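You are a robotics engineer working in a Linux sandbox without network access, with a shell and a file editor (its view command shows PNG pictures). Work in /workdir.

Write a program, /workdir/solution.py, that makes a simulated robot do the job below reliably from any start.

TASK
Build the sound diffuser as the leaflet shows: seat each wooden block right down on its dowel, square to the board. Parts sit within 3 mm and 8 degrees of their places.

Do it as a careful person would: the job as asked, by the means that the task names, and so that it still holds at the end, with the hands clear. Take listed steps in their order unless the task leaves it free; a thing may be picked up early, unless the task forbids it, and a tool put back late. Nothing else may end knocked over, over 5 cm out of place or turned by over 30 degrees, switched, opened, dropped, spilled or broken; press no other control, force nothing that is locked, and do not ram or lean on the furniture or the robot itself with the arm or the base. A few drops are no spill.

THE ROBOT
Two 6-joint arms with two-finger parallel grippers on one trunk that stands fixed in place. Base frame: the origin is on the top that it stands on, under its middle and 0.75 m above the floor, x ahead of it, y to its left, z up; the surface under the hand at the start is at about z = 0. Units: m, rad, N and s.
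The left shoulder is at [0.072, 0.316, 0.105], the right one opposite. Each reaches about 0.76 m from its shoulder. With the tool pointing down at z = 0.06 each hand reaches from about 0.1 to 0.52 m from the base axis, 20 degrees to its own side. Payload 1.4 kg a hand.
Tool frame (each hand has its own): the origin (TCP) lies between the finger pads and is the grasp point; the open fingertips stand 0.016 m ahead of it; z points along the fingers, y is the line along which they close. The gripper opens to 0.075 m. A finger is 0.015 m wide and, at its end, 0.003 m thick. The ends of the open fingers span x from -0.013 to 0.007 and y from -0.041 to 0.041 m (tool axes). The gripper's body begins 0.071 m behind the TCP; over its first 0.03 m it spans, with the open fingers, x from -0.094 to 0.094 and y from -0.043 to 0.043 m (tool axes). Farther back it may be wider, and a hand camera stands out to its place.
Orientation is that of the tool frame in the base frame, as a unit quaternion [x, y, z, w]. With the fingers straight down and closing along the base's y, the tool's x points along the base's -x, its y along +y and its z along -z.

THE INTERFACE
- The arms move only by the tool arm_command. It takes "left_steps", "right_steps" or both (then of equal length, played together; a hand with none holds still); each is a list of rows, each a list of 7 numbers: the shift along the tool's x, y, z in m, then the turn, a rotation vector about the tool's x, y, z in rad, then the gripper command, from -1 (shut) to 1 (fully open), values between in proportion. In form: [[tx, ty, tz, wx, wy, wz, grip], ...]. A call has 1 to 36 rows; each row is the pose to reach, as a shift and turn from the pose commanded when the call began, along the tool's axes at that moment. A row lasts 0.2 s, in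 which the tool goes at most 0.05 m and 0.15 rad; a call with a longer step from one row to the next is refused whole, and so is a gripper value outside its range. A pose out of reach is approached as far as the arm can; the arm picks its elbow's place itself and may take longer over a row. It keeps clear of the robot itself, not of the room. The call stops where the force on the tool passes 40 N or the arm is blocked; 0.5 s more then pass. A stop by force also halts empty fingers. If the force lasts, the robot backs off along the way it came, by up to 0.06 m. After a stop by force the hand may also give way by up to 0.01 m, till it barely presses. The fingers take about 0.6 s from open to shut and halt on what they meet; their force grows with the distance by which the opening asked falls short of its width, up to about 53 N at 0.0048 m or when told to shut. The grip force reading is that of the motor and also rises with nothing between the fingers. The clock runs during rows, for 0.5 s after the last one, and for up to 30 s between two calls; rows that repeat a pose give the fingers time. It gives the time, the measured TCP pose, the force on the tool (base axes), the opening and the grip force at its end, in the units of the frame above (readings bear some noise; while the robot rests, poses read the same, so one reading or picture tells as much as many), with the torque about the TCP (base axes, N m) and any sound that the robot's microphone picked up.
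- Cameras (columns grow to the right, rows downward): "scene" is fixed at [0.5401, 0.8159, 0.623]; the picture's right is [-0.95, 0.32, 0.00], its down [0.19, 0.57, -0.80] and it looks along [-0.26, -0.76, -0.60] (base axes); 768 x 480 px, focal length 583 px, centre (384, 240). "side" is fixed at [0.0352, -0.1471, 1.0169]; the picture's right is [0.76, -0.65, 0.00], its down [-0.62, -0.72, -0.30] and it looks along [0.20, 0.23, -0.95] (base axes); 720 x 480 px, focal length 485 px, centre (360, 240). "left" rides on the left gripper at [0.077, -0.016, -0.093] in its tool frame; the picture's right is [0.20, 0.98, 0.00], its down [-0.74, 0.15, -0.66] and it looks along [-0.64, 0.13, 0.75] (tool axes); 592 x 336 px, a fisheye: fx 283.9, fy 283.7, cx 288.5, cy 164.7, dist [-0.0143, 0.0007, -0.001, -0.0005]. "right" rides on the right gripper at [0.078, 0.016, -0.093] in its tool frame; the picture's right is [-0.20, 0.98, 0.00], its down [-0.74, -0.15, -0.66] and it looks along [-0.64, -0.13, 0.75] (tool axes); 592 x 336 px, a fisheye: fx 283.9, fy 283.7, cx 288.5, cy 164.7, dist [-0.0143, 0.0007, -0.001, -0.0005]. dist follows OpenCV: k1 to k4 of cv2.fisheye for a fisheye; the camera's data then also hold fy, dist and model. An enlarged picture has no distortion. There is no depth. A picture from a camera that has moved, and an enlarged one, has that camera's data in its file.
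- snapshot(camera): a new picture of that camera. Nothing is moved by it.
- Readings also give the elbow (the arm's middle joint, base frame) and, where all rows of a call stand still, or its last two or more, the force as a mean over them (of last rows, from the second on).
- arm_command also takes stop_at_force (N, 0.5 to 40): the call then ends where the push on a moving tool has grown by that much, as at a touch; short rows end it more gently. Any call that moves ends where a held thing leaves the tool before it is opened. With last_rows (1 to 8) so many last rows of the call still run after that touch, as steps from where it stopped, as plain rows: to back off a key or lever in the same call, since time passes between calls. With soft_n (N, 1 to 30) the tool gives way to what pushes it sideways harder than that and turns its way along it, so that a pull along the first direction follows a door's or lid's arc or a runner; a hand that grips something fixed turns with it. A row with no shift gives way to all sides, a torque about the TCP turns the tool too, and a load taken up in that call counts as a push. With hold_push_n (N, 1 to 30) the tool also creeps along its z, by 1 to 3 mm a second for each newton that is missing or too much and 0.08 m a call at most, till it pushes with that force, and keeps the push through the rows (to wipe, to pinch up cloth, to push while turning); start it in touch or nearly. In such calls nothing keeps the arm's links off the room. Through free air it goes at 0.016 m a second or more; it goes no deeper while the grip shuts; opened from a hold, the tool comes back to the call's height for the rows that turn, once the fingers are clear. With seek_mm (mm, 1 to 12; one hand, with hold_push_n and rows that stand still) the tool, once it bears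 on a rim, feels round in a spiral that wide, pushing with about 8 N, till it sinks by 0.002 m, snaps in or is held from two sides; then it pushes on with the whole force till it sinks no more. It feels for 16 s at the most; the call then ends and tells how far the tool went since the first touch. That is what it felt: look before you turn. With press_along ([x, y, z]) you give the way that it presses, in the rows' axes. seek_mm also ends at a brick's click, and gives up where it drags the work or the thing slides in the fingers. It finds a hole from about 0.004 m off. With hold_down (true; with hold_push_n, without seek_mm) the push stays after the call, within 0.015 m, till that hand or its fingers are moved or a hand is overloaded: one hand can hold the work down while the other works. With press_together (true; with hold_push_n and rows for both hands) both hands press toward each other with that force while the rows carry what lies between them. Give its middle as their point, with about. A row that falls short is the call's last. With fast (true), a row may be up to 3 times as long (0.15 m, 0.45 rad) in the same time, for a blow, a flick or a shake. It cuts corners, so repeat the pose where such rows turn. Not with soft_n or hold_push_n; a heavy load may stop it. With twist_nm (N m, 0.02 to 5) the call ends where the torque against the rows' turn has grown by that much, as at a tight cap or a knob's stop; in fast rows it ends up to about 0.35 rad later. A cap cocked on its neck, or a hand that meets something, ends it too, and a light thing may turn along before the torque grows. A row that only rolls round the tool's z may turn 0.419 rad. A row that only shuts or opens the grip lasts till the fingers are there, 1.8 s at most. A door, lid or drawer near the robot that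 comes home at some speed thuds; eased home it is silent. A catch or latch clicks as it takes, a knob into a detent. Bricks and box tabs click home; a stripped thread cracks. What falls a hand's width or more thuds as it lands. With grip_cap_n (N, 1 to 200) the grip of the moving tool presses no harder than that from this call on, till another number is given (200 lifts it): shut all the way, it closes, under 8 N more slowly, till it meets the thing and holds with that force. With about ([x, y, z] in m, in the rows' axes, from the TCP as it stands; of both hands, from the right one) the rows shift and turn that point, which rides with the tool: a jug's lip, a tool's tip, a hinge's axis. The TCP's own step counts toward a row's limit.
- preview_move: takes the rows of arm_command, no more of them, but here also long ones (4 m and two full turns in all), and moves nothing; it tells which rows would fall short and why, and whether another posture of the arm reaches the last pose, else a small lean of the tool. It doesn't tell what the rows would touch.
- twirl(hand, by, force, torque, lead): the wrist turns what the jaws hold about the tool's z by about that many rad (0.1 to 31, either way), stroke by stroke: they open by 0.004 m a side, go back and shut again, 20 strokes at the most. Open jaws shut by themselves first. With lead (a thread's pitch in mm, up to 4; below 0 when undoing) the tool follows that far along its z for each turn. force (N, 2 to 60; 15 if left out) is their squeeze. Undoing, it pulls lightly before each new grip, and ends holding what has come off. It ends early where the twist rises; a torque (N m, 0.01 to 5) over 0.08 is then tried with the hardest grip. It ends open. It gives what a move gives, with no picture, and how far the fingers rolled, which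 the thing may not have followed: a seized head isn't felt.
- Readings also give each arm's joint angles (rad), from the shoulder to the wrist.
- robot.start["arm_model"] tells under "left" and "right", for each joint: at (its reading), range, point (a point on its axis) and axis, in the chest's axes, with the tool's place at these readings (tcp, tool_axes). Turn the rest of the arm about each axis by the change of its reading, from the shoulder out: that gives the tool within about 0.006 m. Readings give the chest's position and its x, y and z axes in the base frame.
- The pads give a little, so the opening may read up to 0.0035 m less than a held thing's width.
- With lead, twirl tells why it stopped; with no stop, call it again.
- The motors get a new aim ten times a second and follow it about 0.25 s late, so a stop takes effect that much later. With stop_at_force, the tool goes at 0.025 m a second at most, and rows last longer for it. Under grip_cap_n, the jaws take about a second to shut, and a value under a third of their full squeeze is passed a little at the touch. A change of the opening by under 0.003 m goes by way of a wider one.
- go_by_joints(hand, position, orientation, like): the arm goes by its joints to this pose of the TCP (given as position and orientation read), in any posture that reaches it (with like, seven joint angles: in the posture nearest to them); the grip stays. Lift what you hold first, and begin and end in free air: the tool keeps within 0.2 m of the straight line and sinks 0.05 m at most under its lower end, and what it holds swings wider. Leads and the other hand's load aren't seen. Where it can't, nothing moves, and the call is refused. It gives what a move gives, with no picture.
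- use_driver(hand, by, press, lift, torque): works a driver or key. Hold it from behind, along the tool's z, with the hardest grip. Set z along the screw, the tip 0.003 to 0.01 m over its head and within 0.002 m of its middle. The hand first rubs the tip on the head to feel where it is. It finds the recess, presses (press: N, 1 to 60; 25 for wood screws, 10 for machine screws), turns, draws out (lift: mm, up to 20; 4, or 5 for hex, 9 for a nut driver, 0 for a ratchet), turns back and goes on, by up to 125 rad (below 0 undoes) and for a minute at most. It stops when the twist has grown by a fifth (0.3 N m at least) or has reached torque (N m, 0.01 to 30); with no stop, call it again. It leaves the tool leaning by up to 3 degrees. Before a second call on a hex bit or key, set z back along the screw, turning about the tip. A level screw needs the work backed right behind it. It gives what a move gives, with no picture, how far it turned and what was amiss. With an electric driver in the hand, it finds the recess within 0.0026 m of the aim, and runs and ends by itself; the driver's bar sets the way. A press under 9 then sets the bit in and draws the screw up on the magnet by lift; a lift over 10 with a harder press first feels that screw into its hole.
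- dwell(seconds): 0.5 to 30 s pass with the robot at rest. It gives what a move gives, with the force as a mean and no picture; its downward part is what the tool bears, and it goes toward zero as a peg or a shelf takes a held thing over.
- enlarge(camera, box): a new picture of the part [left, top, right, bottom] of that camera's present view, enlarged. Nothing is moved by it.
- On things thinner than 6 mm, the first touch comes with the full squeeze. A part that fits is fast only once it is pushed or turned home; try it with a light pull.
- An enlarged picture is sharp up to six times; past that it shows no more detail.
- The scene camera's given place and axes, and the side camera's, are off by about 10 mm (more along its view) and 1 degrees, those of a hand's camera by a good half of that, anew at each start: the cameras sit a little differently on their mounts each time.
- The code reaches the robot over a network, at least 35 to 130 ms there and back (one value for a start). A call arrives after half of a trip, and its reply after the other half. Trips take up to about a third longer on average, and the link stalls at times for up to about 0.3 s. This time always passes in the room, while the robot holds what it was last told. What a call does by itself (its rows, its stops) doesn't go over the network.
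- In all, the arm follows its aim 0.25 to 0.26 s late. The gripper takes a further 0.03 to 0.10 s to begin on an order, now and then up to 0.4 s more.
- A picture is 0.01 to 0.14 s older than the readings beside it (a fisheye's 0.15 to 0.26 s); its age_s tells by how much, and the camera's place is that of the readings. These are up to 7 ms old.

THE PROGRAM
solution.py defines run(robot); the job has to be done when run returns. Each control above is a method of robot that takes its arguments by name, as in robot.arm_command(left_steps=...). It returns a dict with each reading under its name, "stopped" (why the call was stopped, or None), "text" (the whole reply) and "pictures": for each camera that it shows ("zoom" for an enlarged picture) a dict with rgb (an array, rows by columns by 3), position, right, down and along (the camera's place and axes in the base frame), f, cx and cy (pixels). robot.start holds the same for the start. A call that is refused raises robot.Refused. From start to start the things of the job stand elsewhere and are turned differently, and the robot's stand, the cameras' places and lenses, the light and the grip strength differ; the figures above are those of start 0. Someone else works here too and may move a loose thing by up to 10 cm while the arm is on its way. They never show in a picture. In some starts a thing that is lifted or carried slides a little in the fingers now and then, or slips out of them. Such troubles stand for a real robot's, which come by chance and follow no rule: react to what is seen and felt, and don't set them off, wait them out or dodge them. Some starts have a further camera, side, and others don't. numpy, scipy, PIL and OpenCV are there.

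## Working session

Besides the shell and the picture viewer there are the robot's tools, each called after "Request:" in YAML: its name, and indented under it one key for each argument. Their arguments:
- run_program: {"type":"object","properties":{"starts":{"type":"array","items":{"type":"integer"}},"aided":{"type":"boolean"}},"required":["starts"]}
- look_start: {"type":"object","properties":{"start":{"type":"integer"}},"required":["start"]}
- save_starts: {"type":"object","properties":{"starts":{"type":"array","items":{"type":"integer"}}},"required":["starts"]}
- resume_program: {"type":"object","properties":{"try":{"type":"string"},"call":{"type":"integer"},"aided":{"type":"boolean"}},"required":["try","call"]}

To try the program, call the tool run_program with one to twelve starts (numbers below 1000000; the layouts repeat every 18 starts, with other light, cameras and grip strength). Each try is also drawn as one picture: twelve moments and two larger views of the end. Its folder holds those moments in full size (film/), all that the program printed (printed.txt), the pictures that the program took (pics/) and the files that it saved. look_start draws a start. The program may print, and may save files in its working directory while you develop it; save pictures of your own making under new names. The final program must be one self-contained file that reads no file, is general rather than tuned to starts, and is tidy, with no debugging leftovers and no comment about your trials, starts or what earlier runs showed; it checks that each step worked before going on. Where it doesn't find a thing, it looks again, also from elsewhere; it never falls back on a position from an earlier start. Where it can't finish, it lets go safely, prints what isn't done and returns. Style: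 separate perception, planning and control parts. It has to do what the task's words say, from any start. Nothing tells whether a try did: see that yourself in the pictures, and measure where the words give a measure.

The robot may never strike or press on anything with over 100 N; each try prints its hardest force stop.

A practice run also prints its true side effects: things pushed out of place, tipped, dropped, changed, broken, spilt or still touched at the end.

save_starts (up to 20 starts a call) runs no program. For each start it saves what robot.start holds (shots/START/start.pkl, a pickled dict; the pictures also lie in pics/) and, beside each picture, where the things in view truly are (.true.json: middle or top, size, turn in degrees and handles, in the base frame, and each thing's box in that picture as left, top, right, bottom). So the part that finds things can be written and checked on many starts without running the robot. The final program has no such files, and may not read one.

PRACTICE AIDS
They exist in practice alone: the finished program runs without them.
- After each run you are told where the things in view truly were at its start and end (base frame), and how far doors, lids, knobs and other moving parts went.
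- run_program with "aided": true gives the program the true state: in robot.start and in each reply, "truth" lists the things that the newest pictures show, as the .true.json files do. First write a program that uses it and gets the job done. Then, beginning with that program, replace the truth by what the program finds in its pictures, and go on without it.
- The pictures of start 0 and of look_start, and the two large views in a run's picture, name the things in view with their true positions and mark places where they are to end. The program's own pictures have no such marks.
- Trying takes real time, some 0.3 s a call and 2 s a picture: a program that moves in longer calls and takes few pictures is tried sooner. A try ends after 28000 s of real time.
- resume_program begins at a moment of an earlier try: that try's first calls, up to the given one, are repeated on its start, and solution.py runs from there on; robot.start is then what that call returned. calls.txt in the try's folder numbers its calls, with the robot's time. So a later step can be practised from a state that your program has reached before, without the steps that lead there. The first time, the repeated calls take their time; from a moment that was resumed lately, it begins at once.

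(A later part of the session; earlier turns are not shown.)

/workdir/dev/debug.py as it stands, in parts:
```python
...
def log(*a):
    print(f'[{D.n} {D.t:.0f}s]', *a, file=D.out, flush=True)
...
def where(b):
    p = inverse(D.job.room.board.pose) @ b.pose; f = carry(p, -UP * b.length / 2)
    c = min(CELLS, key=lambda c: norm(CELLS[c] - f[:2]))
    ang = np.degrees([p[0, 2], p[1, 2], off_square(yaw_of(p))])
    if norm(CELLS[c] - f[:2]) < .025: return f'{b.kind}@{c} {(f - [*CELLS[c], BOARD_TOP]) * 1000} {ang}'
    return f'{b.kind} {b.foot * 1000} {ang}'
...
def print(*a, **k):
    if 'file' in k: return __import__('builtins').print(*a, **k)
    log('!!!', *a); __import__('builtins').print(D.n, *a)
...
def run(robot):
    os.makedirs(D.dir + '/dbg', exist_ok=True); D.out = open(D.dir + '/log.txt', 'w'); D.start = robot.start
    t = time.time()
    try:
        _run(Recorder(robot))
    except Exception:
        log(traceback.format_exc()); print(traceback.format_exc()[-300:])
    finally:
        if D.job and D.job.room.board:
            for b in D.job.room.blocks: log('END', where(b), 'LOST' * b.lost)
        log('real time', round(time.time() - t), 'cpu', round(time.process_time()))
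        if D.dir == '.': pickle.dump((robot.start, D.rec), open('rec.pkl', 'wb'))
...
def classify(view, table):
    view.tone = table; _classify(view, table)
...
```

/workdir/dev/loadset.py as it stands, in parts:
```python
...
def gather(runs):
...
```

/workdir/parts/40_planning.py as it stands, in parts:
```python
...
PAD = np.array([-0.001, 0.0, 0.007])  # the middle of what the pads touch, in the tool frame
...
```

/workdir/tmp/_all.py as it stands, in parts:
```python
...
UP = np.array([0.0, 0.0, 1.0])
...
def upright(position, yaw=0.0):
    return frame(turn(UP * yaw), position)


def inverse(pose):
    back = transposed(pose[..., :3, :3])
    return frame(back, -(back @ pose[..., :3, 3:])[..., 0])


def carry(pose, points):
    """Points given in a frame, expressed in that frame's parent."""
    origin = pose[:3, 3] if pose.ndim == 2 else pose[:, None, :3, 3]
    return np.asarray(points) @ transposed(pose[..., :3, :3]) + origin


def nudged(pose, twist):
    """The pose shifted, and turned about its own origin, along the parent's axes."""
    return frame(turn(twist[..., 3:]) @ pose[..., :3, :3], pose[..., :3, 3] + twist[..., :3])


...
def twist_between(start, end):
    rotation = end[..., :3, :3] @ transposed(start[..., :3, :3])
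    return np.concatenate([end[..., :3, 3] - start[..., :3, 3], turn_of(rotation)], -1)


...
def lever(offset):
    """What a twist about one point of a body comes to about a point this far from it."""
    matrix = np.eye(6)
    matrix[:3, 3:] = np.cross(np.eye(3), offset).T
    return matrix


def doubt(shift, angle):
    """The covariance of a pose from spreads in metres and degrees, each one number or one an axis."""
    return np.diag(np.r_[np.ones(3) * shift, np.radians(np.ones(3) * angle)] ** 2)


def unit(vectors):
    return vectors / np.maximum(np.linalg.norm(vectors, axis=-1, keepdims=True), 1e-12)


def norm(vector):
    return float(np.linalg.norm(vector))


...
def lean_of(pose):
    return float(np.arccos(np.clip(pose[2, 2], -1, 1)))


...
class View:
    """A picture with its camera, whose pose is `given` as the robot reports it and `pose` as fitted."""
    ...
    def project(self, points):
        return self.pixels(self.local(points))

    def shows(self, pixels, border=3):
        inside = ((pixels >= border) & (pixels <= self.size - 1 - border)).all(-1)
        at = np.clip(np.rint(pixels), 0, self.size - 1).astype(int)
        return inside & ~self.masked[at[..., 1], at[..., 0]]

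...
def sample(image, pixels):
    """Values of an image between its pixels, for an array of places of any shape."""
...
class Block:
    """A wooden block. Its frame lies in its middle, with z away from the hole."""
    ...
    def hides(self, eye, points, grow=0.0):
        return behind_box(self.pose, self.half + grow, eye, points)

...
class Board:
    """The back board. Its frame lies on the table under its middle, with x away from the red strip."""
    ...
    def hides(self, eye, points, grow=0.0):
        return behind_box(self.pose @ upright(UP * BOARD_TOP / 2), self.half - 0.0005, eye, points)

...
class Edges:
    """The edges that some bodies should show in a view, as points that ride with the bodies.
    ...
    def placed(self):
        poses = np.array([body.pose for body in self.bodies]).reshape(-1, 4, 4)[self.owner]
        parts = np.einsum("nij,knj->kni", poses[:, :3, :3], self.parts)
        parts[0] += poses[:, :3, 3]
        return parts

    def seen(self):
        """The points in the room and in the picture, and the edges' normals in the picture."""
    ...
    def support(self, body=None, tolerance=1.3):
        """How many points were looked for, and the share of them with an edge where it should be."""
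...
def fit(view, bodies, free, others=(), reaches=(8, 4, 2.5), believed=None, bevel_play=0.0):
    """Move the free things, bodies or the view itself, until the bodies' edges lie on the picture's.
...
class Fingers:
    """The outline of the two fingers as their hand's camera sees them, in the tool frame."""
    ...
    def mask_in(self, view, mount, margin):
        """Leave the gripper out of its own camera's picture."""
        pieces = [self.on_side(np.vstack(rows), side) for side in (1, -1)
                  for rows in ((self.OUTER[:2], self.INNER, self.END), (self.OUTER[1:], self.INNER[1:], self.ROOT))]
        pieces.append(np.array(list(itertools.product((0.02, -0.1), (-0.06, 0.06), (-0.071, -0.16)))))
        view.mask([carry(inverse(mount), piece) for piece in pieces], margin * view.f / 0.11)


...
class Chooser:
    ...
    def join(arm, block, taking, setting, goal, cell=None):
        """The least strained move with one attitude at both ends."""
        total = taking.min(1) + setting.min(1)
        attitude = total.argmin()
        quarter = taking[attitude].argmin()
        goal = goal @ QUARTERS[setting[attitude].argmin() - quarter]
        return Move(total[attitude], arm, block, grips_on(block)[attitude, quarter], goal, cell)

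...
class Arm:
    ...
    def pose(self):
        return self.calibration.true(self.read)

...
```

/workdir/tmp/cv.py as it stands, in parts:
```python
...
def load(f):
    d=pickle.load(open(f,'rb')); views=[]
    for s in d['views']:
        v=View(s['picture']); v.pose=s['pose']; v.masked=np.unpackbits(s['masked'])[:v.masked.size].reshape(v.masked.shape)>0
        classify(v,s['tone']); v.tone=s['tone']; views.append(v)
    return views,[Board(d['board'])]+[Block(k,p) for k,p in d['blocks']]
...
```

```bash
cd /workdir && cat parts/20_edges.py
```

```text
# ======================================================================================
# Perception: pictures, shapes, and fitting the one to the other
# ======================================================================================


class View:
    """A picture with its camera, whose pose is `given` as the robot reports it and `pose` as fitted."""

    FISHEYE_RIM = 1.05  # radians from the axis; farther out the picture is black

    def __init__(self, picture):
        self.picture = picture
        self.rgb = np.asarray(picture["rgb"])
        self.smooth = cv2.GaussianBlur(np.float32(self.rgb), (0, 0), 0.6)
        self.size = np.array(self.rgb.shape[1::-1])
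        self.f = picture["f"]
        self.focal = np.array([self.f, picture.get("fy", self.f)])
        self.centre = np.array([picture["cx"], picture["cy"]]) - 0.5
        self.fisheye = np.r_[picture["dist"][::-1], 1] if picture.get("model") == "fisheye" else None
        self.given = frame_of([picture[axis] for axis in ("right", "down", "along")], picture["position"])
        self.pose = self.given.copy()
        self.masked = np.zeros(self.rgb.shape[:2], bool)
        if self.fisheye is not None:
            rows, columns = np.indices(self.masked.shape)
            self.masked = np.hypot(columns - self.centre[0], rows - self.centre[1]) > self.FISHEYE_RIM * self.f
        self.colours = None

    @property
    def eye(self):
        return self.pose[:3, 3]

    def local(self, points):
        return (points - self.eye) @ self.pose[:3, :3]

    def pixels(self, local):
        depth = local[..., 2:]
        scale = 1 / np.maximum(depth, 0.005)
        if self.fisheye is not None:
            radius = np.maximum(np.linalg.norm(local[..., :2], axis=-1, keepdims=True), 1e-9)
            angle = np.minimum(np.arctan2(radius, depth), 1.5)
            scale = angle * np.polyval(self.fisheye, angle ** 2) / radius
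        return np.where(depth > 0.005, self.focal * local[..., :2] * scale + self.centre, -1e4)

    def project(self, points):
        return self.pixels(self.local(points))

    def shows(self, pixels, border=3):
        inside = ((pixels >= border) & (pixels <= self.size - 1 - border)).all(-1)
        at = np.clip(np.rint(pixels), 0, self.size - 1).astype(int)
        return inside & ~self.masked[at[..., 1], at[..., 0]]

    def cover(self, solids, grow):
        """A picture of what the hulls of these sets of points (camera frame) cover, and `grow` pixels round them."""
        shares = np.linspace(0, 1, 5)[:, None, None, None]
        image = np.zeros(self.masked.shape, np.uint8)
        for corners in solids:
            points = (shares * corners + (1 - shares) * corners[:, None]).reshape(-1, 3)
            points = points[points[:, 2] > 0.006]
            if len(points):
                hull = cv2.convexHull(np.rint(self.pixels(points)).astype(np.int32))
                cv2.fillConvexPoly(image, hull, 1)
                cv2.polylines(image, [hull], True, 1, max(1, int(2 * grow)))
        return image

    def mask(self, solids, grow):
        self.masked |= self.cover(solids, grow) > 0

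    def mask_balls(self, balls, grow):
        """Leave out what these balls (x, y, z, radius) cover when grown by so many metres."""
        ways = np.vstack([unit(box_corners(np.ones(3))), np.eye(3), -np.eye(3)])
        self.mask(self.local(balls[:, :3])[:, None] + (balls[:, 3, None, None] + grow) * ways, 0)


def sample(image, pixels):
    """Values of an image between its pixels, for an array of places of any shape."""
    flat = pixels.reshape(-1, 2).astype(np.float32)
    grid = np.zeros((len(flat) // 1024 + 1, 1024, 2), np.float32)
    grid.reshape(-1, 2)[:len(flat)] = flat
    layers = image.reshape(*image.shape[:2], -1)
    values = [cv2.remap(np.ascontiguousarray(layers[..., k:k + 4]), grid, None, cv2.INTER_LINEAR,
                        borderMode=cv2.BORDER_REPLICATE).reshape(grid.shape[0] * 1024, -1)
              for k in range(0, layers.shape[2], 4)]
    return np.hstack(values)[:len(flat)].reshape(pixels.shape[:-1] + image.shape[2:])


def box_outline(half, eye, pixel, bevel=BEVEL):
    """Points on the edges of a box that face the eye, the edges' directions, and the way outward
    (zero where both faces show). `pixel` is the angle between two points."""
    points, tangents, outward = [], [], []
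    axes = np.eye(3)
    for along, s, t in itertools.product(range(3), (-1, 1), (-1, 1)):
        a, b = (along + 1) % 3, (along + 2) % 3
        heights = np.array([s * eye[a] - half[a], t * eye[b] - half[b]])
        facing = (heights > 0).sum()
        if facing == 0 or facing == 2 and heights.min() < 0.05 * heights.max():  # too near the outline to tell
            continue
        middle = s * (half[a] - bevel) * axes[a] + t * (half[b] - bevel) * axes[b]
        ends = unit(middle + np.outer((-1, 1), half[along] * axes[along]) - eye)
        count = int(np.clip(norm(ends[0] - ends[1]) / pixel, 2, 28))
        way = unit(s * axes[a] + t * axes[b])
        if facing == 1:
            side = unit(np.cross(axes[along], eye - middle))
            way = side * np.sign(side @ way)
        elif way[2] > 0.5:
            middle = middle - bevel * UP  # a bevel is lit like the top beside it
        steps = ((np.arange(count) + 0.5) / count * 2 - 1) * (half[along] - 0.0015)
        points.append(middle + bevel * way + np.outer(steps, axes[along]))
        tangents.append(np.tile(axes[along], (count, 1)))
        outward.append(np.tile(way * (facing == 1), (count, 1)))
    if not points:
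        return np.zeros((3, 0, 3))
    return np.stack([np.vstack(points), np.vstack(tangents), np.vstack(outward)])


class Block:
    """A wooden block. Its frame lies in its middle, with z away from the hole."""

    surround = 0.022  # the table this near is taken to be bare

    def __init__(self, kind, pose):
        self.kind, self.pose = kind, pose
        self.length = LENGTHS[kind]
        self.half = np.array([WIDTH, WIDTH, self.length]) / 2
        self.doubt = doubt([0.004, 0.004, 1e-5], [1e-3, 1e-3, 5])
        self.cell, self.lost = None, False
        self.proven = True  # not so from when it has strayed till a hand has gripped it again
        self.searches = 0  # how often it was searched for in that time
        self.way_up = np.inf  # the weight of the evidence that the hole is at the foot

    @property
    def boxes(self):
        return [(self.pose, self.half)]

    @property
    def skin(self):
        return carry(self.pose, box_skin(self.half))

    def outline(self, eye, pixel):
        return box_outline(self.half, eye, pixel)

    def hides(self, eye, points, grow=0.0):
        return behind_box(self.pose, self.half + grow, eye, points)

    @property
    def top(self):
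        return carry(self.pose, UP * self.length / 2)

    @property
    def foot(self):
        return carry(self.pose, -UP * self.length / 2)

    @property
    def at_rest(self):
        """The nearest pose with a face flat on the table."""
        axis = np.abs(self.pose[2, :3]).argmax()
        normal = self.pose[:3, axis] * np.sign(self.pose[2, axis])
        righted = turn(unit(np.cross(normal, UP)) * np.arccos(min(normal[2], 1))) @ self.pose[:3, :3]
        return frame(righted, [*self.pose[:2, 3], self.half[axis]])

    @property
    def rests(self):
        twist = twist_between(self.pose, self.at_rest)
        return abs(twist[2]) < 0.004 and norm(twist[3:]) < 0.08

    @property
    def stands(self):
        return self.rests and self.pose[2, 2] > 0.9

    def loosen(self, shift, angle):
        """Allow for its being so many metres and degrees from its pose: along the table if it rests on it."""
        self.doubt = doubt(shift, angle)
        if self.rests:
            self.pose, self.doubt = self.at_rest, doubt([shift, shift, 1e-5], [1e-3, 1e-3, angle])


class Board:
    """The back board. Its frame lies on the table under its middle, with x away from the red strip."""

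    surround = 0.03

    def __init__(self, pose):
        self.pose = pose
        self.half = np.array([BOARD_SIDE, BOARD_SIDE, BOARD_TOP]) / 2

    @property
    def boxes(self):
        """The slab, the cleats that hold it at the middle of each side, and the dowels."""
        slab, dowel = self.half * [1, 1, 2], np.array([DOWEL_RADIUS, DOWEL_RADIUS, DOWEL_TOP])
        cleats = [np.array([0.116, 0.052, 0.011]), np.array([0.052, 0.116, 0.011])]
        return ([(self.pose, half) for half in (slab, *cleats)]
                + [(self.pose @ upright([*xy, 0]), dowel) for xy in CELLS.values()])

    def outline(self, eye, pixel):
        lift = UP * BOARD_TOP / 2
        slab = box_outline(self.half, eye - lift, 1.5 * pixel)
        slab[0] += lift
        parts = [slab[:, slab[0, :, 2] > 0.6 * BOARD_TOP]]
        x0, x1, y0, y1 = STRIP
        parts += [np.array([[[x, y, BOARD_TOP]], [[0, 1, 0]], [[out, 0, 0]]])
                  for x, out in ((x0, -1), (x1, 1)) for y in np.linspace(y0 + 0.004, y1 - 0.004, 9)]
        parts += [np.array([[[x, y, BOARD_TOP]], [[1, 0, 0]], [[0, out, 0]]])
                  for y, out in ((y0, -1), (y1, 1)) for x in np.linspace(x0 + 0.003, x1 - 0.003, 3)]
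        parts += [self.dowel_outline(place, eye) for place in CELLS.values()]
        edges = np.concatenate(parts, axis=1)
        hidden = np.zeros(edges.shape[1], bool)
        for place in CELLS.values():
            other = np.linalg.norm(edges[0, :, :2] - place, axis=1) > 2 * DOWEL_RADIUS
            half = np.array([DOWEL_RADIUS, DOWEL_RADIUS, DOWEL_TOP / 2]) + 0.0005
            hidden |= other & behind_box(upright([*place, DOWEL_TOP / 2]), half, eye, edges[0])
        return edges[:, ~hidden]

    @staticmethod
    def dowel_outline(place, eye):
        toward = eye - [*place, DOWEL_TOP]
        rise = np.arctan2(toward[2], norm(toward[:2]))
        angles = np.arctan2(toward[1], toward[0]) + np.radians([90, 90, -90, -90, 150, 180, 210, -30, 0, 30])
        out = np.column_stack([np.cos(angles), np.sin(angles), np.zeros(10)])
        shoulder = DOWEL_TOP - DOWEL_CHAMFER
        heights = np.array([shoulder - 0.002, shoulder - 0.007] * 2 + [shoulder] * 6)
        points = [*place, 0] + DOWEL_RADIUS * out + np.outer(heights, UP)
        if rise < np.pi / 4:
            points[4:7] += DOWEL_CHAMFER * (UP - out[4:7])
        tangents = np.cross(UP, out)
        tangents[:4] = UP
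        if rise > 1.2:
            points[:4, 2], tangents[:4] = shoulder, np.cross(UP, out[:4])
        out[7:] = 0
        return np.stack([points, tangents, out])

    def hides(self, eye, points, grow=0.0):
        return behind_box(self.pose @ upright(UP * BOARD_TOP / 2), self.half - 0.0005, eye, points)

    def seat(self, cell, length):
        """The pose of a block of this length that sits right down on the cell's dowel."""
        return self.pose @ upright([*CELLS[cell], BOARD_TOP + length / 2])


class Edges:
    """The edges that some bodies should show in a view, as points that ride with the bodies.

    An edge between two faces may show up to `bevel_play` higher, as it does where a top lies in shadow.
    """

    def __init__(self, view, bodies, others=(), spacing=6.0, bevel_play=0.0):
        self.view, self.bodies, self.bevel_play = view, list(bodies), bevel_play
        parts, owners = [np.zeros((3, 0, 3))], [np.zeros(0, int)]
        for index, body in enumerate(self.bodies):
            parts.append(body.outline(carry(inverse(body.pose), view.eye), spacing / view.f))
            owners.append(np.full(parts[-1].shape[1], index))
        self.parts, self.owner = np.concatenate(parts, axis=1), np.concatenate(owners)
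        self.total = np.bincount(self.owner, minlength=len(self.bodies))
        points = self.placed()[0]
        keep = view.shows(view.project(points))
        for index, body in enumerate(self.bodies + list(others)):
            keep &= ~(body.hides(view.eye, points, 0.0007) & (self.owner != index))
        self.parts, self.owner = self.parts[:, keep], self.owner[keep]

    def placed(self):
        poses = np.array([body.pose for body in self.bodies]).reshape(-1, 4, 4)[self.owner]
        parts = np.einsum("nij,knj->kni", poses[:, :3, :3], self.parts)
        parts[0] += poses[:, :3, 3]
        return parts

    def seen(self):
        """The points in the room and in the picture, and the edges' normals in the picture."""
        points, tangents, outward = self.placed()
        pixels = self.view.project(points)
        along = unit(self.view.project(points + 1e-4 * tangents) - pixels)
        normals = along[:, ::-1] * [1, -1]
        flip = ((self.view.project(points + 1e-4 * outward) - pixels) * normals).sum(1) < 0
        return points, pixels, np.where(flip[:, None], -normals, normals)

    def search(self, reach, keep=3):
        """Look across every edge for the sharpest changes of colour, `reach` pixels to each side."""
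        points, pixels, self.normals = self.seen()
        play = (self.slopes(points) @ UP * self.bevel_play * ~self.parts[2].any(1))[:, None]
        self.play = np.minimum(play, 0), np.maximum(play, 0)
        offsets = np.arange(-reach - 2, reach + 2.01, 0.5)
        line = pixels[:, None] + offsets[:, None] * self.normals[:, None]
        along = self.normals[:, None, ::-1] * [1, -1]
        profile = sum(sample(self.view.smooth, line + k * along) for k in (-1.5, 0, 1.5)) / 3
        step = np.linalg.norm(profile[:, 2:] - profile[:, :-2], axis=-1)
        level = np.linalg.norm(profile[:, 1:-1], axis=-1)
        before, here, after = step[:, :-2], step[:, 1:-1], step[:, 2:]
        strength = here / (2.0 + 0.022 * level[:, 1:-1])
        strength *= (here >= before) & (here > after) & (strength > 1) & (np.abs(offsets[2:-2]) <= reach)
        strength *= here > 0.6 * cv2.dilate(here, np.ones((1, 11), np.uint8))
        place = offsets[2:-2] + 0.25 * (before - after) / np.minimum(before - 2 * here + after, -1e-6)
        best = np.argsort(-strength, axis=1)[:, :keep]
        self.found = np.take_along_axis(place, best, 1) + (pixels * self.normals).sum(1)[:, None]
        self.strength = np.take_along_axis(strength, best, 1)

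    def misses(self, scale):
        """For each point: how far the likeliest edge found lies from it, and how much that counts."""
        points = self.placed()[0]
        gaps = self.found - (self.view.project(points) * self.normals).sum(1)[:, None]
        gaps -= np.clip(gaps, *self.play)
        weights = np.minimum(self.strength / 3, 1) / (1 + (gaps / scale) ** 2) ** 2
        rows, best = np.arange(len(gaps)), weights.argmax(1)
        return points, gaps[rows, best], weights[rows, best]

    def slopes(self, points):
        """Pixels across the edge for each metre that a point moves."""
        moved = self.view.project(points + 1e-5 * np.eye(3)[:, None]) - self.view.project(points)
        return (moved * self.normals).sum(2).T / 1e-5

    def support(self, body=None, tolerance=1.3):
        """How many points were looked for, and the share of them with an edge where it should be."""
        mine = np.ones(len(self.owner), bool) if body is None else self.owner == self.bodies.index(body)
        if not mine.any():
            return 0, 0.0
        _, gaps, weights = self.misses(tolerance)
        return int(mine.sum()), float(((np.abs(gaps) < tolerance) & (weights > 0))[mine].mean())


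def fit(view, bodies, free, others=(), reaches=(8, 4, 2.5), believed=None, bevel_play=0.0):
    """Move the free things, bodies or the view itself, until the bodies' edges lie on the picture's.

    `free` maps each such thing to the covariance about its present pose, or for the view about the
    `believed` one. Returns the edges at the end, with `doubts`, the covariances that remain.
    """
    things = list(free)
    believed = np.array([believed if thing is view and believed is not None else thing.pose for thing in things])
    system = stiffness = block_diag(*[np.linalg.inv(free[thing]) for thing in things])
    for reach in reaches:
        edges = Edges(view, bodies, others, bevel_play=bevel_play)
        if not len(edges.owner):
            break
        edges.search(reach)
        for scale in np.maximum(reach * np.array([0.8, 0.6, 0.45, 0.35, 0.3]), 0.8):
            points, gaps, weights = edges.misses(scale)
            slopes = edges.slopes(points)
            columns = []
            for thing in things:
                sign = -1.0 if thing is view else (edges.owner == edges.bodies.index(thing))[:, None]
                columns.append(sign * np.hstack([slopes, np.cross(points - thing.pose[:3, 3], slopes)]))
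            jacobian = np.hstack(columns)
            weighted = jacobian.T * (weights / (0.7 + 0.25 * scale) ** 2)
            drift = twist_between(believed, np.array([thing.pose for thing in things])).ravel()
            system = weighted @ jacobian + stiffness
            step = np.linalg.solve(system, weighted @ gaps - stiffness @ drift)
            for thing, twist in zip(things, step.reshape(-1, 6)):
                thing.pose = nudged(thing.pose, twist)
    remaining = np.linalg.inv(system)
    edges.doubts = {thing: remaining[6 * k:6 * k + 6, 6 * k:6 * k + 6] for k, thing in enumerate(things)}
    return edges
```

```bash
cd /workdir && grep -n "def find_slide" -A48 parts/30_finding.py; cat tmp/slide.py; cat dev/loadset.py; cat dev/lib.py
```

```text
345:def find_slide(view, block, pinch, others):
346-    """Where a held block is now if it has slid between the pads, as it does mostly downward; else None."""
347-    down = unit(np.cross(pinch[:3, 1], np.cross(-UP, pinch[:3, 1])))
348-    edges = Edges(view, [block], others, spacing=8)
349-    points, _, normals = edges.seen()
350-    across = np.abs(edges.placed()[1] @ pinch[:3, 1]) > 0.7  # only such edges tell much about a slide
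351-    weights = np.where(across, 1.0, 0.5)
352-    for other in others:
353-        weights *= ~other.hides(view.eye, points + 0.012 * down)
354-    if weights[across].sum() < 5:
355-        return None
356-    slides = np.array(list(itertools.product(np.arange(-8, 9) * 0.0007, np.arange(-5, 24) * 0.0007,
357-                                             np.radians(np.arange(-12, 13) * 0.8))))
358-    twists = slides @ block_diag([np.cross(down, pinch[:3, 1]), down], pinch[:3, 1])
359-    moves = nudged(pinch, twists) @ inverse(pinch)
360-    pixels = view.project(carry(moves, points))
361-    logs = np.log(view.smooth + 12)
362-    change = np.linalg.norm(sample(logs, pixels + 1.6 * normals) - sample(logs, pixels - 1.6 * normals), axis=2)
363-    wooden = sample(np.maximum(view.colours[block.kind], view.colours["dark"]), pixels - 2.5 * normals) / 255
364-    contrast = np.where(view.shows(pixels), np.tanh(change / 0.35) * (0.3 + 0.7 * wooden) + 0.5 * (wooden - 1), 0.5)
365-    unusual = np.abs(slides[:, 0]) / 0.05 + np.maximum(-slides[:, 1], 0) / 0.05 + np.abs(slides[:, 2]) / 1.2
366-    scores = contrast @ weights / weights.sum() - unusual
367-    still = (np.abs(slides) < [0.001, 0.001, 0.02]).all(1)
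368-    return moves[scores.argmax()] @ block.pose if scores.max() > scores[still].max() + 0.04 else None
369-
370-
371-class Fingers:
372-    """The outline of the two fingers as their hand's camera sees them, in the tool frame."""
373-
374-    # x, y beyond half the opening, z
375-    OUTER = np.array([[0.0057, 0.0029, 0.0153], [0.0057, 0.0074, -0.0112], [0.0057, 0.0188, -0.0392]])
376-    INNER = np.array([[-0.0043, -0.0001, 0.0143], [-0.0333, 0.0008, -0.0192]])
377-    END = np.array([[0.0046, 0.0005, 0.0157], [0.0046, 0.0025, 0.0157]])
378-    ROOT = np.array([[0.0057, 0.033, -0.072], [0.0057, 0.002, -0.072], [-0.09, 0.033, -0.072], [-0.09, 0.002, -0.072]])
379-
380-    def __init__(self, opening):
381-        self.opening, self.pose = opening, np.eye(4)
382-
383-    def on_side(self, points, side):
384-        return (points + [0, self.opening / 2, 0]) * [1, side, 1]
385-
386-    def outline(self, eye, pixel):
387-        lines = ((self.OUTER[:2], 7), (self.OUTER[1:], 7), (self.INNER, 9), (self.END, 3))
388-        parts = []
389-        for side, (ends, count) in itertools.product((1, -1), lines):
390-            start, end = self.on_side(ends, side)
391-            parts += [[start + (end - start) * (k + 0.5) / count, unit(end - start), np.zeros(3)] for k in range(count)]
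392-        return np.array(parts).transpose(1, 0, 2)
393-
import sys; sys.path.insert(0,'/workdir/dev')
from lib import *
data=pickle.load(open('/workdir/tmp/loads.pkl','rb'))
rng=np.random.default_rng(int(sys.argv[1])); mode=sys.argv[2]
def prep(L):
    v=View(L['picture']); v.pose=L['pose']; Fingers(L['opening']).mask_in(v,L['mount'],.0015); classify(v,L['tone'])
    return v,[Board(L['board'])]+[Block(k,p) for k,p in L['blocks']]
def fit_load(v,b,pinch,others,spread):
    to=lever(b.pose[:3,3]-pinch[:3,3])@block_diag(pinch[:3,:3],pinch[:3,:3])
    return fit(v,[b],{b:to@spread@to.T},others,(4,2.5),bevel_play=.0014).support()
t0=time.time(); bad=0; n=0; errs=[]
for L in data[int(sys.argv[3])::2]:
    if L['fresh']: ref=L; 
    v,others=prep(L); pinch=L['tool']@upright(PAD)
    est=L['tool']@inverse(L['after']); good=L['true'] is not None and np.abs(est[:3,3]-L['true']).max()<.0017
    if mode=='real':
        b=Block(L['kind'],L['tool']@inverse(L['first']))
        p=find_slide(v,b,pinch,others)
        if p is not None or not good:
            p0=b.pose
            if p is not None: b.pose=p
            s=fit_load(v,b,pinch,others,doubt([.0007,.0008,.0007],[.5,.5,.5]))
            print(L['run'],L['n'],L['kind'],'slid' if p is not None else 'still',(twist_between(p0,b.pose)*[1000,1000,1000,57,57,57]).round(1),'err',((b.pose[:3,3]-L['true'])*1000).round(1),'tilt %.1f/%d'%(np.degrees(lean_of(b.pose)),L['ttilt']),s)
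    elif good and not L['fresh']:
        down=-est[:3,2]; side=np.cross(down,pinch[:3,1])
        sl=np.array([rng.normal()*.001,rng.uniform(.002,.012),np.radians(rng.normal()*1.5)])
        m=nudged(pinch,np.r_[-sl[0]*side-sl[1]*down,-sl[2]*pinch[:3,1]])@inverse(pinch)
        b=Block(L['kind'],m@est); p=find_slide(v,b,pinch,others)
        if p is not None: b.pose=p
        s=fit_load(v,b,pinch,others,doubt([.0007,.0008,.0007],[.5,.5,.5]))
        e=(b.foot-Block(L['kind'],est).foot)*1000; n+=1; errs.append(np.abs(e).max())
        if np.abs(e).max()>2: bad+=1; print(L['run'],L['n'],L['kind'],'t%.0f'%np.degrees(np.arccos(-L['plan'][2,2])),(sl*[1000,1000,57]).round(1),'slid' if p is not None else 'still','foot err',e.round(1),s)
print(bad,n,np.percentile(errs or [0],[50,75,90]),time.time()-t0)
import sys; sys.path.insert(0,'/workdir/dev')
from lib import *
def gather(runs):
    out=[]
    for run in runs:
        n0=int(run.split('start')[1])
        f=f'/workdir/runs/{run}/loads.pkl'
        if not os.path.exists(f): f=f'/workdir/tmp/replay/{run}/loads.pkl'
        s,rec=pickle.load(open(f'/workdir/runs/{run}/rec.pkl','rb'))
        tb=upright([.32 if n0%18==13 else .37,YB[n0%18],0])
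        for L in pickle.load(open(f,'rb')):
            if 'pose' not in L: continue
            L['run']=run; L['picture']=rec[L['n']-1][2]['pictures'][L['side']]
            tool=L['pose']@inverse(L['mount']); est=tool@inverse(L['after'])
            ts=[(carry(L['board']@inverse(tb),np.array(t['centre'])),t) for t in L['truth']]
            ts=[t for t in ts if norm(t[0]-est[:3,3])<.025]
            L['true']=ts[0][0] if ts else None; L['ttilt']=ts[0][1]['tilt'] if ts else None; L['tool']=tool
            out.append(L)
    return out
if __name__=='__main__':
    data=gather(sys.argv[1:]); pickle.dump(data,open('/workdir/tmp/loads.pkl','wb')); print(len(data))
    for L in data:
        if L['true'] is None: print(L['run'],L['n'],'no truth'); continue
        est=L['tool']@inverse(L['after']); e=(est[:3,3]-L['true'])*1000
        if np.abs(e).max()>1.7: print(L['run'],L['n'],L['kind'],'fresh'*L['fresh'],e.round(1),'tilt est %.1f true %s'%(np.degrees(lean_of(est)),L['ttilt']))
import glob,sys,pickle,json,os,time
_src=''.join(open(f).read() for f in sorted(glob.glob('/workdir/parts/*.py')))
open('/workdir/tmp/_all.py','w').write(_src)
exec(compile(_src,'/workdir/tmp/_all.py','exec'))
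np.set_printoptions(precision=3,suppress=True,linewidth=200)
YB=[.18,-.02,-.02,.08,.08,.08,.08,.18,.13,.13,.08,.08,.08,.03,.08,-.12,.08,-.02]
def truth_of(n):
    i=n%18; seen={}
    for c in ['side','scene','left','right']:
        for t in json.load(open(f'/workdir/shots/{i}/pics/000_{c}.true.json'))['things']:
            if 'wooden' in t['name']: seen[tuple(t['centre'])]=t
    bl=[Block(t['name'].split()[0],upright([*t['centre'][:2],t['size'][2]/2],np.radians(t['yaw']))) for t in seen.values()]
    return Board(upright([.32 if i==13 else .37,YB[i],0])),bl
def draw(view,edges,k=1,gamma=.7):
    im=(255*(view.rgb[...,::-1]/255)**gamma).astype(np.uint8)
    im=cv2.resize(im,None,fx=k,fy=k,interpolation=cv2.INTER_CUBIC)
    for e in (edges if isinstance(edges,list) else [edges]):
        if not len(e.owner): continue
        px=e.seen()[1]
        ok=np.ones(len(px),bool)
        if hasattr(e,'found'):
            _,g,w=e.misses(1.3); ok=(abs(g)<1.3)&(w>0)
        for p,o in zip(px,ok): cv2.circle(im,tuple(np.rint(((p+.5)*k-.5)*8).astype(int).tolist()),8,(0,255,0) if o else (255,0,255),-1,cv2.LINE_AA,3)
    return im
def sheet(ims,n,path='/workdir/tmp/a.png',size=None):
    h=max(i.shape[0] for i in ims); w=max(i.shape[1] for i in ims)
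    out=np.zeros((-(-len(ims)//n)*h,n*w,3),np.uint8)
    for k,i in enumerate(ims): out[k//n*h:k//n*h+i.shape[0],k%n*w:k%n*w+i.shape[1]]=i
    if size: out=cv2.resize(out,None,fx=size,fy=size,interpolation=cv2.INTER_AREA)
    cv2.imwrite(path,out)
```

```bash
cd /workdir && for f in runs/02[0-7]_*/log.txt; do awk -v f=$f '/load (True|False)/{ s=$0; sub(/.*change \[/,"",s); sub(/\].*/,"",s); n=split(s,a," "); if (a[5]>2.5||a[5]<-2.5||a[1]>3||a[1]<-3||a[3]>3||a[3]<-3) print f, $0}' $f; done | sed 's/runs\///; s/\/log.txt//' | cut -c1-170
```

```text
022_start45 [505 922s]    load True 63 0.86 change [ 3.   0.3  2.2 -0.4  3.9  0.1] vs plan [ 2.9  0.2  2.9 -0.2  3.7  0.1]
022_start45 [578 1048s]    load True 66 0.61 change [ 3.9  0.3 16.5 -0.   1.1 -0.1] vs plan [ 2.6  0.3 15.9 -0.3  0.9 -0.3]
022_start45 [699 1253s]    load True 77 0.91 change [ 2.8 -0.1  3.1  0.1  2.1 -0. ] vs plan [ 3.2  0.3  2.2 -0.1  2.5  0.1]
022_start46 [640 1139s]    load True 46 0.61 change [ 3.  -0.3 -2.   0.2  4.  -0.2] vs plan [ 1.3 -0.3 -2.2  1.1  3.3  1.5]
022_start68 [226 484s]    load True 47 0.89 change [ 1.4 -0.3  4.3  0.1  0.3 -0.2] vs plan [ 0.5 -0.7  4.2  0.2  0.1  0.2]
022_start68 [399 800s]    load True 48 0.98 change [ 1.6 -0.2  1.6  0.2  4.1 -0.2] vs plan [ 1.8 -0.6  0.8  0.1  4.1  0.1]
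022_start68 [504 991s]    load True 62 0.87 change [ 5.9 -0.5  2.5  0.1  0.4  0.4] vs plan [ 7.1 -0.5  2.3  0.9 -0.1  0.1]
022_start68 [508 999s]    load True 61 0.95 change [-1.2  0.2 -1.4  0.  -3.7 -0. ] vs plan [ 5.9 -0.4  0.8  0.9 -3.8  0.1]
023_start53 [119 240s]    load True 47 0.68 change [ 0.9  0.   0.2  0.   3.2 -0. ] vs plan [ 0.5  0.   1.9 -0.1  3.5 -0.4]
023_start53 [157 339s]    load True 49 0.92 change [ 1.   0.2  5.6  0.  -0.1 -0. ] vs plan [1.3 0.  5.8 0.2 0.3 0.2]
023_start53 [184 388s]    load True 76 0.70 change [ 8.8 -0.  15.  -0.1  4.2 -0.3] vs plan [ 9.3 -0.5 14.  -0.2  4.3 -0.7]
023_start55 [160 340s]    load True 53 0.94 change [ 0.3 -0.1  1.4 -0.   3.6  0.1] vs plan [-0.2 -0.2  0.8 -0.1  5.2 -0.1]
023_start55 [289 568s]    load True 68 0.91 change [ 0.9 -0.3  5.9  0.1 -0.3 -0.2] vs plan [ 1.5 -0.1  5.  -0.3 -0.2 -0.1]
023_start55 [307 589s]    load True 56 0.93 change [ 2.9 -0.2 -2.   0.2  8.1 -0.2] vs plan [ 4.3 -0.2  3.1  0.2  7.9 -0.4]
023_start55 [765 1398s]    load True 79 0.57 change [ 6.5  0.8 11.9 -0.1 -8.8  0.3] vs plan [ 6.7  0.8 11.5 -0.1 -8.7  0.4]
023_start55 [877 1597s]    load True 70 0.93 change [ 2.6  0.2  4.  -0.2  0.5 -0. ] vs plan [ 2.3  0.2  3.3 -0.1  0.7 -0.2]
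023_start56 [320 601s]    load True 63 1.00 change [ 0.8 -0.1  3.6  0.4 -0.1 -0.2] vs plan [ 0.7 -0.3  3.5  0.3 -0.2  0. ]
023_start56 [803 1505s]    load True 56 0.88 change [ 5.1  0.1  2.   0.1  3.1 -0.1] vs plan [ 5.5  0.7  2.4 -0.7  3.1 -0.5]
023_start57 [146 385s]    load True 31 0.94 change [-2.7 -0.4  1.1 -0.1 -7.7  0.1] vs plan [-2.9 -0.2 -0.1 -0.1 -7.7 -0.1]
025_start45 [600 1118s]    load True 57 0.95 change [12.6 -0.7 10.4  0.  -0.1 -0.1] vs plan [12.9 -0.7  9.9  0.6 -0.  -1.6]
025_start45 [789 1471s]    load True 61 0.90 change [ 4.3  0.3  3.8 -0.2  2.5  0.1] vs plan [ 4.4  0.5  2.7 -0.4  2.4 -0.3]
025_start48 [672 1269s]    load True 71 0.66 change [ 5.3 -0.3  4.8 -0.  -5.2 -0.3] vs plan [ 5.9 -0.3  4.7  0.3 -5.2 -0.5]
025_start48 [692 1306s]    load True 58 0.59 change [ 2.6  0.3  2.   0.1 -2.7  0.1] vs plan [ 3.9  0.3  1.5 -0.2 -2.4 -0. ]
025_start48 [697 1319s]    load True 44 0.93 change [-1.   0.1 -1.6  0.   4.1  0.2] vs plan [ 2.9  0.4 -0.1 -0.2  1.7  0.2]
025_start53 [170 327s]    load True 54 1.00 change [ 2.  -0.4  6.5  0.3 -0.5 -0.3] vs plan [ 0.2 -0.4  7.4  0.1 -0.7 -0.7]
025_start53 [712 1299s]    load True 63 1.00 change [ 3.2 -0.   3.3 -0.1  2.4 -0. ] vs plan [ 3.3 -0.6  3.1  0.3  2.5 -0.1]
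026_start31 [767 1773s]    load True 52 0.96 change [ 0.3 -0.2 -0.8  0.   3.8 -0. ] vs plan [-0.7 -0.2 -0.3  0.4  3.7  0.2]
026_start33 [164 378s]    load True 48 0.71 change [ 1.9 -0.3  6.   0.2  0.1  0.1] vs plan [ 2.7 -0.3  5.  -0.2  0.2 -0.1]
026_start33 [386 830s]    load True 39 0.64 change [ 0.8 -0.1 -2.5 -0.   6.4  0. ] vs plan [ 1.3 -0.1 -2.6  0.4  6.6  0.3]
026_start35 [473 926s]    load True 70 1.00 change [ 2.5 -0.1  2.2  0.   3.1  0. ] vs plan [ 2.2 -0.   1.9 -0.2  3.4 -0.1]
027_start75 [128 261s]    load True 31 0.87 change [-3.7 -0.3 -2.1 -0.  -9.8 -0.1] vs plan [-2.1 -0.4 -3.4  0.2 -9.7 -0.1]
027_start75 [132 266s]    load True 29 0.93 change [-5.5 -0.6  9.   0.  -0.2 -0. ] vs plan [-7.6 -0.9  5.6  0.2 -9.9 -0.1]
027_start77 [98 209s]    load True 54 0.80 change [ 0.8  0.1 -0.2  0.   3.1 -0. ] vs plan [ 0.8  0.1 -0.9  0.1  3.  -0.3]
027_start80 [122 234s]    load True 46 0.87 change [-7.2 -0.1 13.1  0.2  0.2 -0.3] vs plan [-7.4 -0.4 13.   0.4  0.4 -0.7]
027_start83 [97 210s]    load True 56 0.96 change [ 1.8 -0.3  3.2 -0.  -0.2 -0. ] vs plan [ 2.  -0.1  3.1  0.2 -0.4 -0. ]
027_start83 [256 448s]    load True 73 1.00 change [11.  -0.4 12.   0.4  4.2 -0.3] vs plan [10.7  0.  10.5  0.5  3.9  0.1]
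027_start83 [422 749s]    load True 60 1.00 change [ 3.6  0.1  4.9 -0.5  3.2  0. ] vs plan [ 3.6  0.2  4.3 -0.5  3.  -0.2]
027_start83 [425 752s]    load True 48 0.92 change [ 1.6  0.   5.   0.1 -1.  -0.1] vs plan [ 5.2  0.2  9.3 -0.4  2.  -0.3]
027_start86 [92 198s]    load True 47 0.81 change [ 0.4 -0.4  0.  -0.1  3.3 -0.1] vs plan [-1.7 -0.4 -1.6  0.   3.3 -0.3]
```

```bash
cd /workdir && cat > tmp/sl2.py <<'EOF'
import sys; sys.path.insert(0,'/workdir/dev')
from loadset import *
def find_slide2(view, block, pinch, others):
    down = unit(np.cross(pinch[:3, 1], np.cross(-UP, pinch[:3, 1])))
    edges = Edges(view, [block], others, spacing=8)
    points, _, normals = edges.seen()
    across = np.abs(edges.placed()[1] @ pinch[:3, 1]) > 0.7
    weights = np.where(across, 1.0, 0.5)
    for other in others:
        weights *= ~other.hides(view.eye, points + 0.012 * down)
    if weights[across].sum() < 5:
        return None
    slides = np.array(list(itertools.product(np.arange(-8, 9) * 0.0007, np.arange(-5, 24) * 0.0007,
                                             np.radians(np.arange(-12, 13) * 0.8))))
    twists = slides @ block_diag([np.cross(down, pinch[:3, 1]), down], pinch[:3, 1])
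    moves = nudged(pinch, twists) @ inverse(pinch)
    pixels = view.project(carry(moves, points))
    logs = np.log(view.smooth + 12)
    change = np.linalg.norm(sample(logs, pixels + 1.6 * normals) - sample(logs, pixels - 1.6 * normals), axis=2)
    wooden = sample(np.maximum(view.colours[block.kind], view.colours["dark"]), pixels - 2.5 * normals) / 255
    contrast = np.where(view.shows(pixels), np.tanh(change / 0.35) * (0.3 + 0.7 * wooden) + 0.5 * (wooden - 1), 0.5)
    # collapse
    inner = ~edges.parts[2].any(1)
    if inner.any():
        apart = np.linalg.norm(pixels[:, ~inner & across, None] - pixels[:, None, inner], axis=-1).min(2)
        contrast[:, ~inner & across] = np.where(apart < THR, np.minimum(contrast[:, ~inner & across], NEU), contrast[:, ~inner & across])
    unusual = np.abs(slides[:, 0]) / 0.05 + np.maximum(-slides[:, 1], 0) / 0.05 + np.abs(slides[:, 2]) / 1.2
    scores = contrast @ weights / weights.sum() - unusual
    still = (np.abs(slides) < [0.001, 0.001, 0.02]).all(1)
    return moves[scores.argmax()] @ block.pose if scores.max() > scores[still].max() + 0.04 else None
THR,NEU=6,0.2
def prep(L):
    v=View(L['picture']); v.pose=L['pose']; Fingers(L['opening']).mask_in(v,L['mount'],.0015); classify(v,L['tone'])
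    return v,[Board(L['board'])]+[Block(k,p) for k,p in L['blocks']]
def measure(L,v,others,fs):
    tool=L['tool']; pinch=tool@upright(PAD); b=Block(L['kind'],tool@inverse(L['first']))
    spread=doubt([0.0004, 0.0008, 0.0004], [0.5, 0.1, 0.5]); p=fs(v,b,pinch,others)
    if p is not None: b.pose,spread=p,doubt(.0007,.5)
    to=lever(b.pose[:3,3]-pinch[:3,3])@block_diag(tool[:3,:3],tool[:3,:3])
    c,s=fit(v,[b],{b:to@spread@to.T},others,(4,2.5),bevel_play=.0014).support()
    if not(c>15 and s>.55): b.pose=tool@inverse(L['grip'])
    return b,p is not None,c,s
if __name__=='__main__':
  out=[]
  for run in sys.argv[2:]:
    try: data=gather([run])
    except Exception as e: print(run,e); continue
    for L in data:
        if L['true'] is None: continue
        est=L['tool']@inverse(L['after'])
        slid=not np.allclose(L['first'],L['first']) or norm(twist_between(inverse(L['first']),inverse(L['after']))[:3])>.0015 or norm(twist_between(inverse(L['first']),inverse(L['after']))[3:])>.025
        bad=np.abs(est[:3,3]-L['true']).max()>.002
        neg=L['plan'][2,0]
        tilt=np.degrees(np.arccos(-L['plan'][2,2]))
        rec={k:v for k,v in L.items()}
        if slid or bad or np.random.rand()<.06: out.append(rec)
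  pickle.dump(out,open(sys.argv[1],'wb')); print(len(out))
EOF
R=$(cd runs; ls -d 02[2-7]_* | tr '\n' ' '); time python3 tmp/sl2.py tmp/sl2.pkl $R
```

```text
024_start0 [Errno 2] No such file or directory: '/workdir/runs/024_start0/rec.pkl'
265
real	0m4.981s
user	0m3.016s
sys	0m2.044s
```

```bash
cd /workdir && cat > tmp/sl3.py <<'EOF'
import sys; sys.path.insert(0,'/workdir/tmp')
import sl2
from sl2 import *
data=pickle.load(open('/workdir/tmp/sl2.pkl','rb'))
E=[]
for L in data[int(sys.argv[1])::2]:
    v,o=prep(L); res=[]
    for fs in find_slide,find_slide2:
        b,sl,c,s=measure(L,v,o,fs)
        res.append((b,sl,c,s,np.abs(b.pose[:3,3]-L['true']).max()*1000,np.degrees(lean_of(b.pose))))
    a,b=res; E.append((a[4],b[4]))
    d=twist_between(a[0].pose,b[0].pose)
    if norm(d[:3])>.0006 or norm(d[3:])>.015 or a[4]>2.5:
        print(L['run'],L['n'],L['kind'],'true tilt',L['ttilt'],' | '.join('%s n%d %.2f err %.1f tilt %.1f'%r[1:] for r in res))
E=np.array(E); print(len(E),E.mean(0),(E>2).sum(0))
EOF
python3 tmp/sl3.py 0 > tmp/o0.txt 2>&1 & python3 tmp/sl3.py 1 > tmp/o1.txt 2>&1; wait; cat tmp/o0.txt tmp/o1.txt
```

```text
022_start45 578 longest true tilt 15 True n66 0.68 err 8.8 tilt 1.0 | True n66 0.68 err 8.8 tilt 1.0
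022_start46 640 longest true tilt 90 True n46 0.61 err 3.4 tilt 94.8 | True n46 0.61 err 3.4 tilt 94.8
022_start68 533 long true tilt 1 False n55 0.98 err 2.6 tilt 0.9 | False n55 0.98 err 2.6 tilt 0.9
022_start68 789 longest true tilt 0 False n68 1.00 err 2.7 tilt 0.4 | False n68 1.00 err 2.7 tilt 0.4
023_start52 708 medium true tilt 91 False n63 0.89 err 2.8 tilt 90.2 | False n63 0.89 err 2.8 tilt 90.2
023_start55 262 medium true tilt 90 True n59 0.66 err 2.7 tilt 92.6 | True n59 0.66 err 2.7 tilt 92.6
023_start55 765 longest true tilt 90 True n79 0.57 err 12.4 tilt 81.2 | True n79 0.57 err 12.4 tilt 81.2
023_start57 150 short true tilt 8 False n30 0.93 err 3.0 tilt 0.0 | False n30 0.93 err 3.0 tilt 0.0
023_start57 160 short true tilt 8 False n30 0.93 err 3.8 tilt 0.6 | False n30 0.93 err 3.8 tilt 0.6
023_start57 170 short true tilt 8 False n30 0.93 err 3.9 tilt 0.2 | False n30 0.93 err 3.9 tilt 0.2
023_start57 178 short true tilt 8 False n30 0.93 err 3.3 tilt 0.1 | False n30 0.93 err 3.3 tilt 0.1
023_start57 336 medium true tilt 89 False n41 0.98 err 2.7 tilt 90.3 | False n41 0.98 err 2.7 tilt 90.3
025_start38 183 short true tilt 1 False n46 0.87 err 4.4 tilt 0.5 | False n46 0.87 err 4.4 tilt 0.5
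025_start46 635 long true tilt 1 True n39 0.90 err 0.2 tilt 0.5 | True n39 0.79 err 2.0 tilt 1.3
025_start48 668 long true tilt 90 True n54 0.48 err 8.5 tilt 90.0 | True n75 0.60 err 14.2 tilt 91.2
025_start48 692 long true tilt 90 True n59 0.59 err 2.6 tilt 92.7 | True n59 0.59 err 2.6 tilt 92.7
025_start53 281 medium true tilt 5 False n46 0.48 err 3.7 tilt 0.4 | False n46 0.48 err 3.7 tilt 0.4
026_start31 869 short true tilt 33 True n55 0.27 err 5.2 tilt 1.0 | True n55 0.27 err 5.2 tilt 1.0
026_start31 880 short true tilt 32 True n55 0.29 err 4.5 tilt 0.2 | True n55 0.29 err 4.5 tilt 0.2
026_start31 892 short true tilt 32 True n55 0.38 err 4.7 tilt 0.1 | True n55 0.38 err 4.7 tilt 0.1
026_start31 905 short true tilt 32 True n55 0.33 err 5.0 tilt 0.1 | True n55 0.33 err 5.0 tilt 0.1
026_start31 912 short true tilt 30 True n61 0.31 err 4.8 tilt 2.3 | True n61 0.31 err 4.8 tilt 2.3
026_start40 621 short true tilt 88 False n41 0.49 err 5.3 tilt 0.8 | False n41 0.49 err 5.3 tilt 0.8
026_start40 636 short true tilt 93 False n40 0.42 err 5.2 tilt 5.6 | False n40 0.42 err 5.2 tilt 5.6
026_start40 651 short true tilt 87 False n40 0.45 err 6.0 tilt 0.2 | False n40 0.45 err 6.0 tilt 0.2
026_start40 666 short true tilt 87 False n41 0.46 err 7.0 tilt 0.4 | False n41 0.46 err 7.0 tilt 0.4
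027_start75 132 short true tilt 10 True n29 0.93 err 9.0 tilt 0.2 | True n29 0.93 err 9.0 tilt 0.2
027_start75 142 short true tilt 10 False n29 0.93 err 9.4 tilt 0.3 | False n29 0.93 err 9.4 tilt 0.3
027_start75 152 short true tilt 10 False n29 0.93 err 9.7 tilt 0.3 | False n29 0.93 err 9.7 tilt 0.3
027_start75 164 short true tilt 11 False n29 0.93 err 9.2 tilt 0.1 | False n29 0.93 err 9.2 tilt 0.1
027_start75 174 short true tilt 12 False n29 0.93 err 9.3 tilt 1.8 | False n29 0.93 err 9.3 tilt 1.8
027_start80 122 short true tilt 1 True n46 0.87 err 15.4 tilt 0.4 | True n46 0.87 err 15.4 tilt 0.4
027_start84 327 longest true tilt 0 False n63 1.00 err 2.9 tilt 0.4 | False n63 1.00 err 2.9 tilt 0.4
133 [2.171 2.228] [49 50]
022_start46 646 longest true tilt 5 False n45 0.67 err 5.6 tilt 0.9 | False n45 0.67 err 5.6 tilt 0.9
022_start68 202 short true tilt 90 True n46 0.67 err 2.9 tilt 87.1 | True n47 0.70 err 3.5 tilt 90.0
023_start52 734 medium true tilt 91 False n64 0.95 err 2.8 tilt 90.3 | False n64 0.95 err 2.8 tilt 90.3
023_start52 748 medium true tilt 92 False n64 0.91 err 2.5 tilt 91.2 | False n64 0.91 err 2.5 tilt 91.2
023_start52 776 medium true tilt 93 False n64 0.98 err 2.5 tilt 92.2 | False n64 0.98 err 2.5 tilt 92.2
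023_start55 769 longest true tilt 81 False n79 0.52 err 14.4 tilt 90.0 | False n79 0.52 err 14.4 tilt 90.0
023_start57 146 short true tilt 1 True n33 0.94 err 2.6 tilt 7.5 | True n33 0.94 err 2.6 tilt 7.5
023_start57 156 short true tilt 8 False n30 0.93 err 3.0 tilt 0.3 | False n30 0.93 err 3.0 tilt 0.3
023_start57 165 short true tilt 8 False n30 0.93 err 3.0 tilt 0.2 | False n30 0.93 err 3.0 tilt 0.2
023_start57 175 short true tilt 8 False n30 0.93 err 3.1 tilt 0.2 | False n30 0.93 err 3.1 tilt 0.2
025_start38 179 short true tilt 27 True n46 0.85 err 3.2 tilt 28.5 | True n46 0.85 err 3.2 tilt 28.5
025_start46 629 long true tilt 90 True n53 0.60 err 2.6 tilt 89.9 | True n53 0.60 err 2.6 tilt 89.9
025_start48 672 long true tilt 90 True n71 0.66 err 5.0 tilt 84.4 | True n71 0.66 err 5.0 tilt 84.4
025_start48 697 long true tilt 3 True n44 0.93 err 1.5 tilt 3.4 | True n44 0.82 err 0.6 tilt 2.3
026_start31 863 short true tilt 33 True n55 0.35 err 4.2 tilt 0.6 | True n55 0.35 err 4.2 tilt 0.6
026_start31 875 short true tilt 33 True n55 0.31 err 4.4 tilt 0.2 | True n55 0.31 err 4.4 tilt 0.2
026_start31 886 short true tilt 32 True n55 0.33 err 4.3 tilt 0.2 | True n55 0.33 err 4.3 tilt 0.2
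026_start31 897 short true tilt 33 True n55 0.27 err 5.0 tilt 0.4 | True n55 0.27 err 5.0 tilt 0.4
026_start31 908 short true tilt 32 True n55 0.33 err 4.6 tilt 0.3 | True n55 0.33 err 4.6 tilt 0.3
026_start31 915 short true tilt 32 True n55 0.31 err 4.9 tilt 0.2 | True n55 0.31 err 4.9 tilt 0.2
026_start35 206 short true tilt 49 True n31 0.90 err 0.5 tilt 49.0 | True n43 0.72 err 0.6 tilt 48.9
026_start40 616 short true tilt 26 False n17 0.94 err 6.6 tilt 63.5 | False n17 0.94 err 6.6 tilt 63.5
026_start40 631 short true tilt 85 False n40 0.47 err 5.7 tilt 2.9 | False n40 0.47 err 5.7 tilt 2.9
026_start40 648 short true tilt 90 False n40 0.42 err 5.3 tilt 3.1 | False n40 0.42 err 5.3 tilt 3.1
026_start40 661 short true tilt 91 False n40 0.42 err 5.4 tilt 3.2 | False n40 0.42 err 5.4 tilt 3.2
027_start75 128 short true tilt 1 True n31 0.90 err 4.4 tilt 9.5 | False n48 0.94 err 1.0 tilt 0.4
027_start75 136 short true tilt 10 False n29 0.93 err 8.9 tilt 0.2 | False n29 0.93 err 8.9 tilt 0.2
027_start75 146 short true tilt 11 False n29 0.93 err 9.4 tilt 0.1 | False n29 0.93 err 9.4 tilt 0.1
027_start75 157 short true tilt 10 False n29 0.93 err 9.6 tilt 0.5 | False n29 0.93 err 9.6 tilt 0.5
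027_start75 170 short true tilt 10 False n29 0.93 err 9.2 tilt 0.1 | False n29 0.93 err 9.2 tilt 0.1
027_start75 177 short true tilt 10 False n29 0.93 err 9.0 tilt 0.4 | False n29 0.93 err 9.0 tilt 0.4
027_start80 126 short true tilt 1 False n46 0.85 err 15.7 tilt 0.2 | False n46 0.85 err 15.7 tilt 0.2
027_start86 435 longest true tilt 0 False n68 0.97 err 2.8 tilt 0.1 | False n68 0.97 err 2.8 tilt 0.1
132 [2.193 2.165] [55 54]
```

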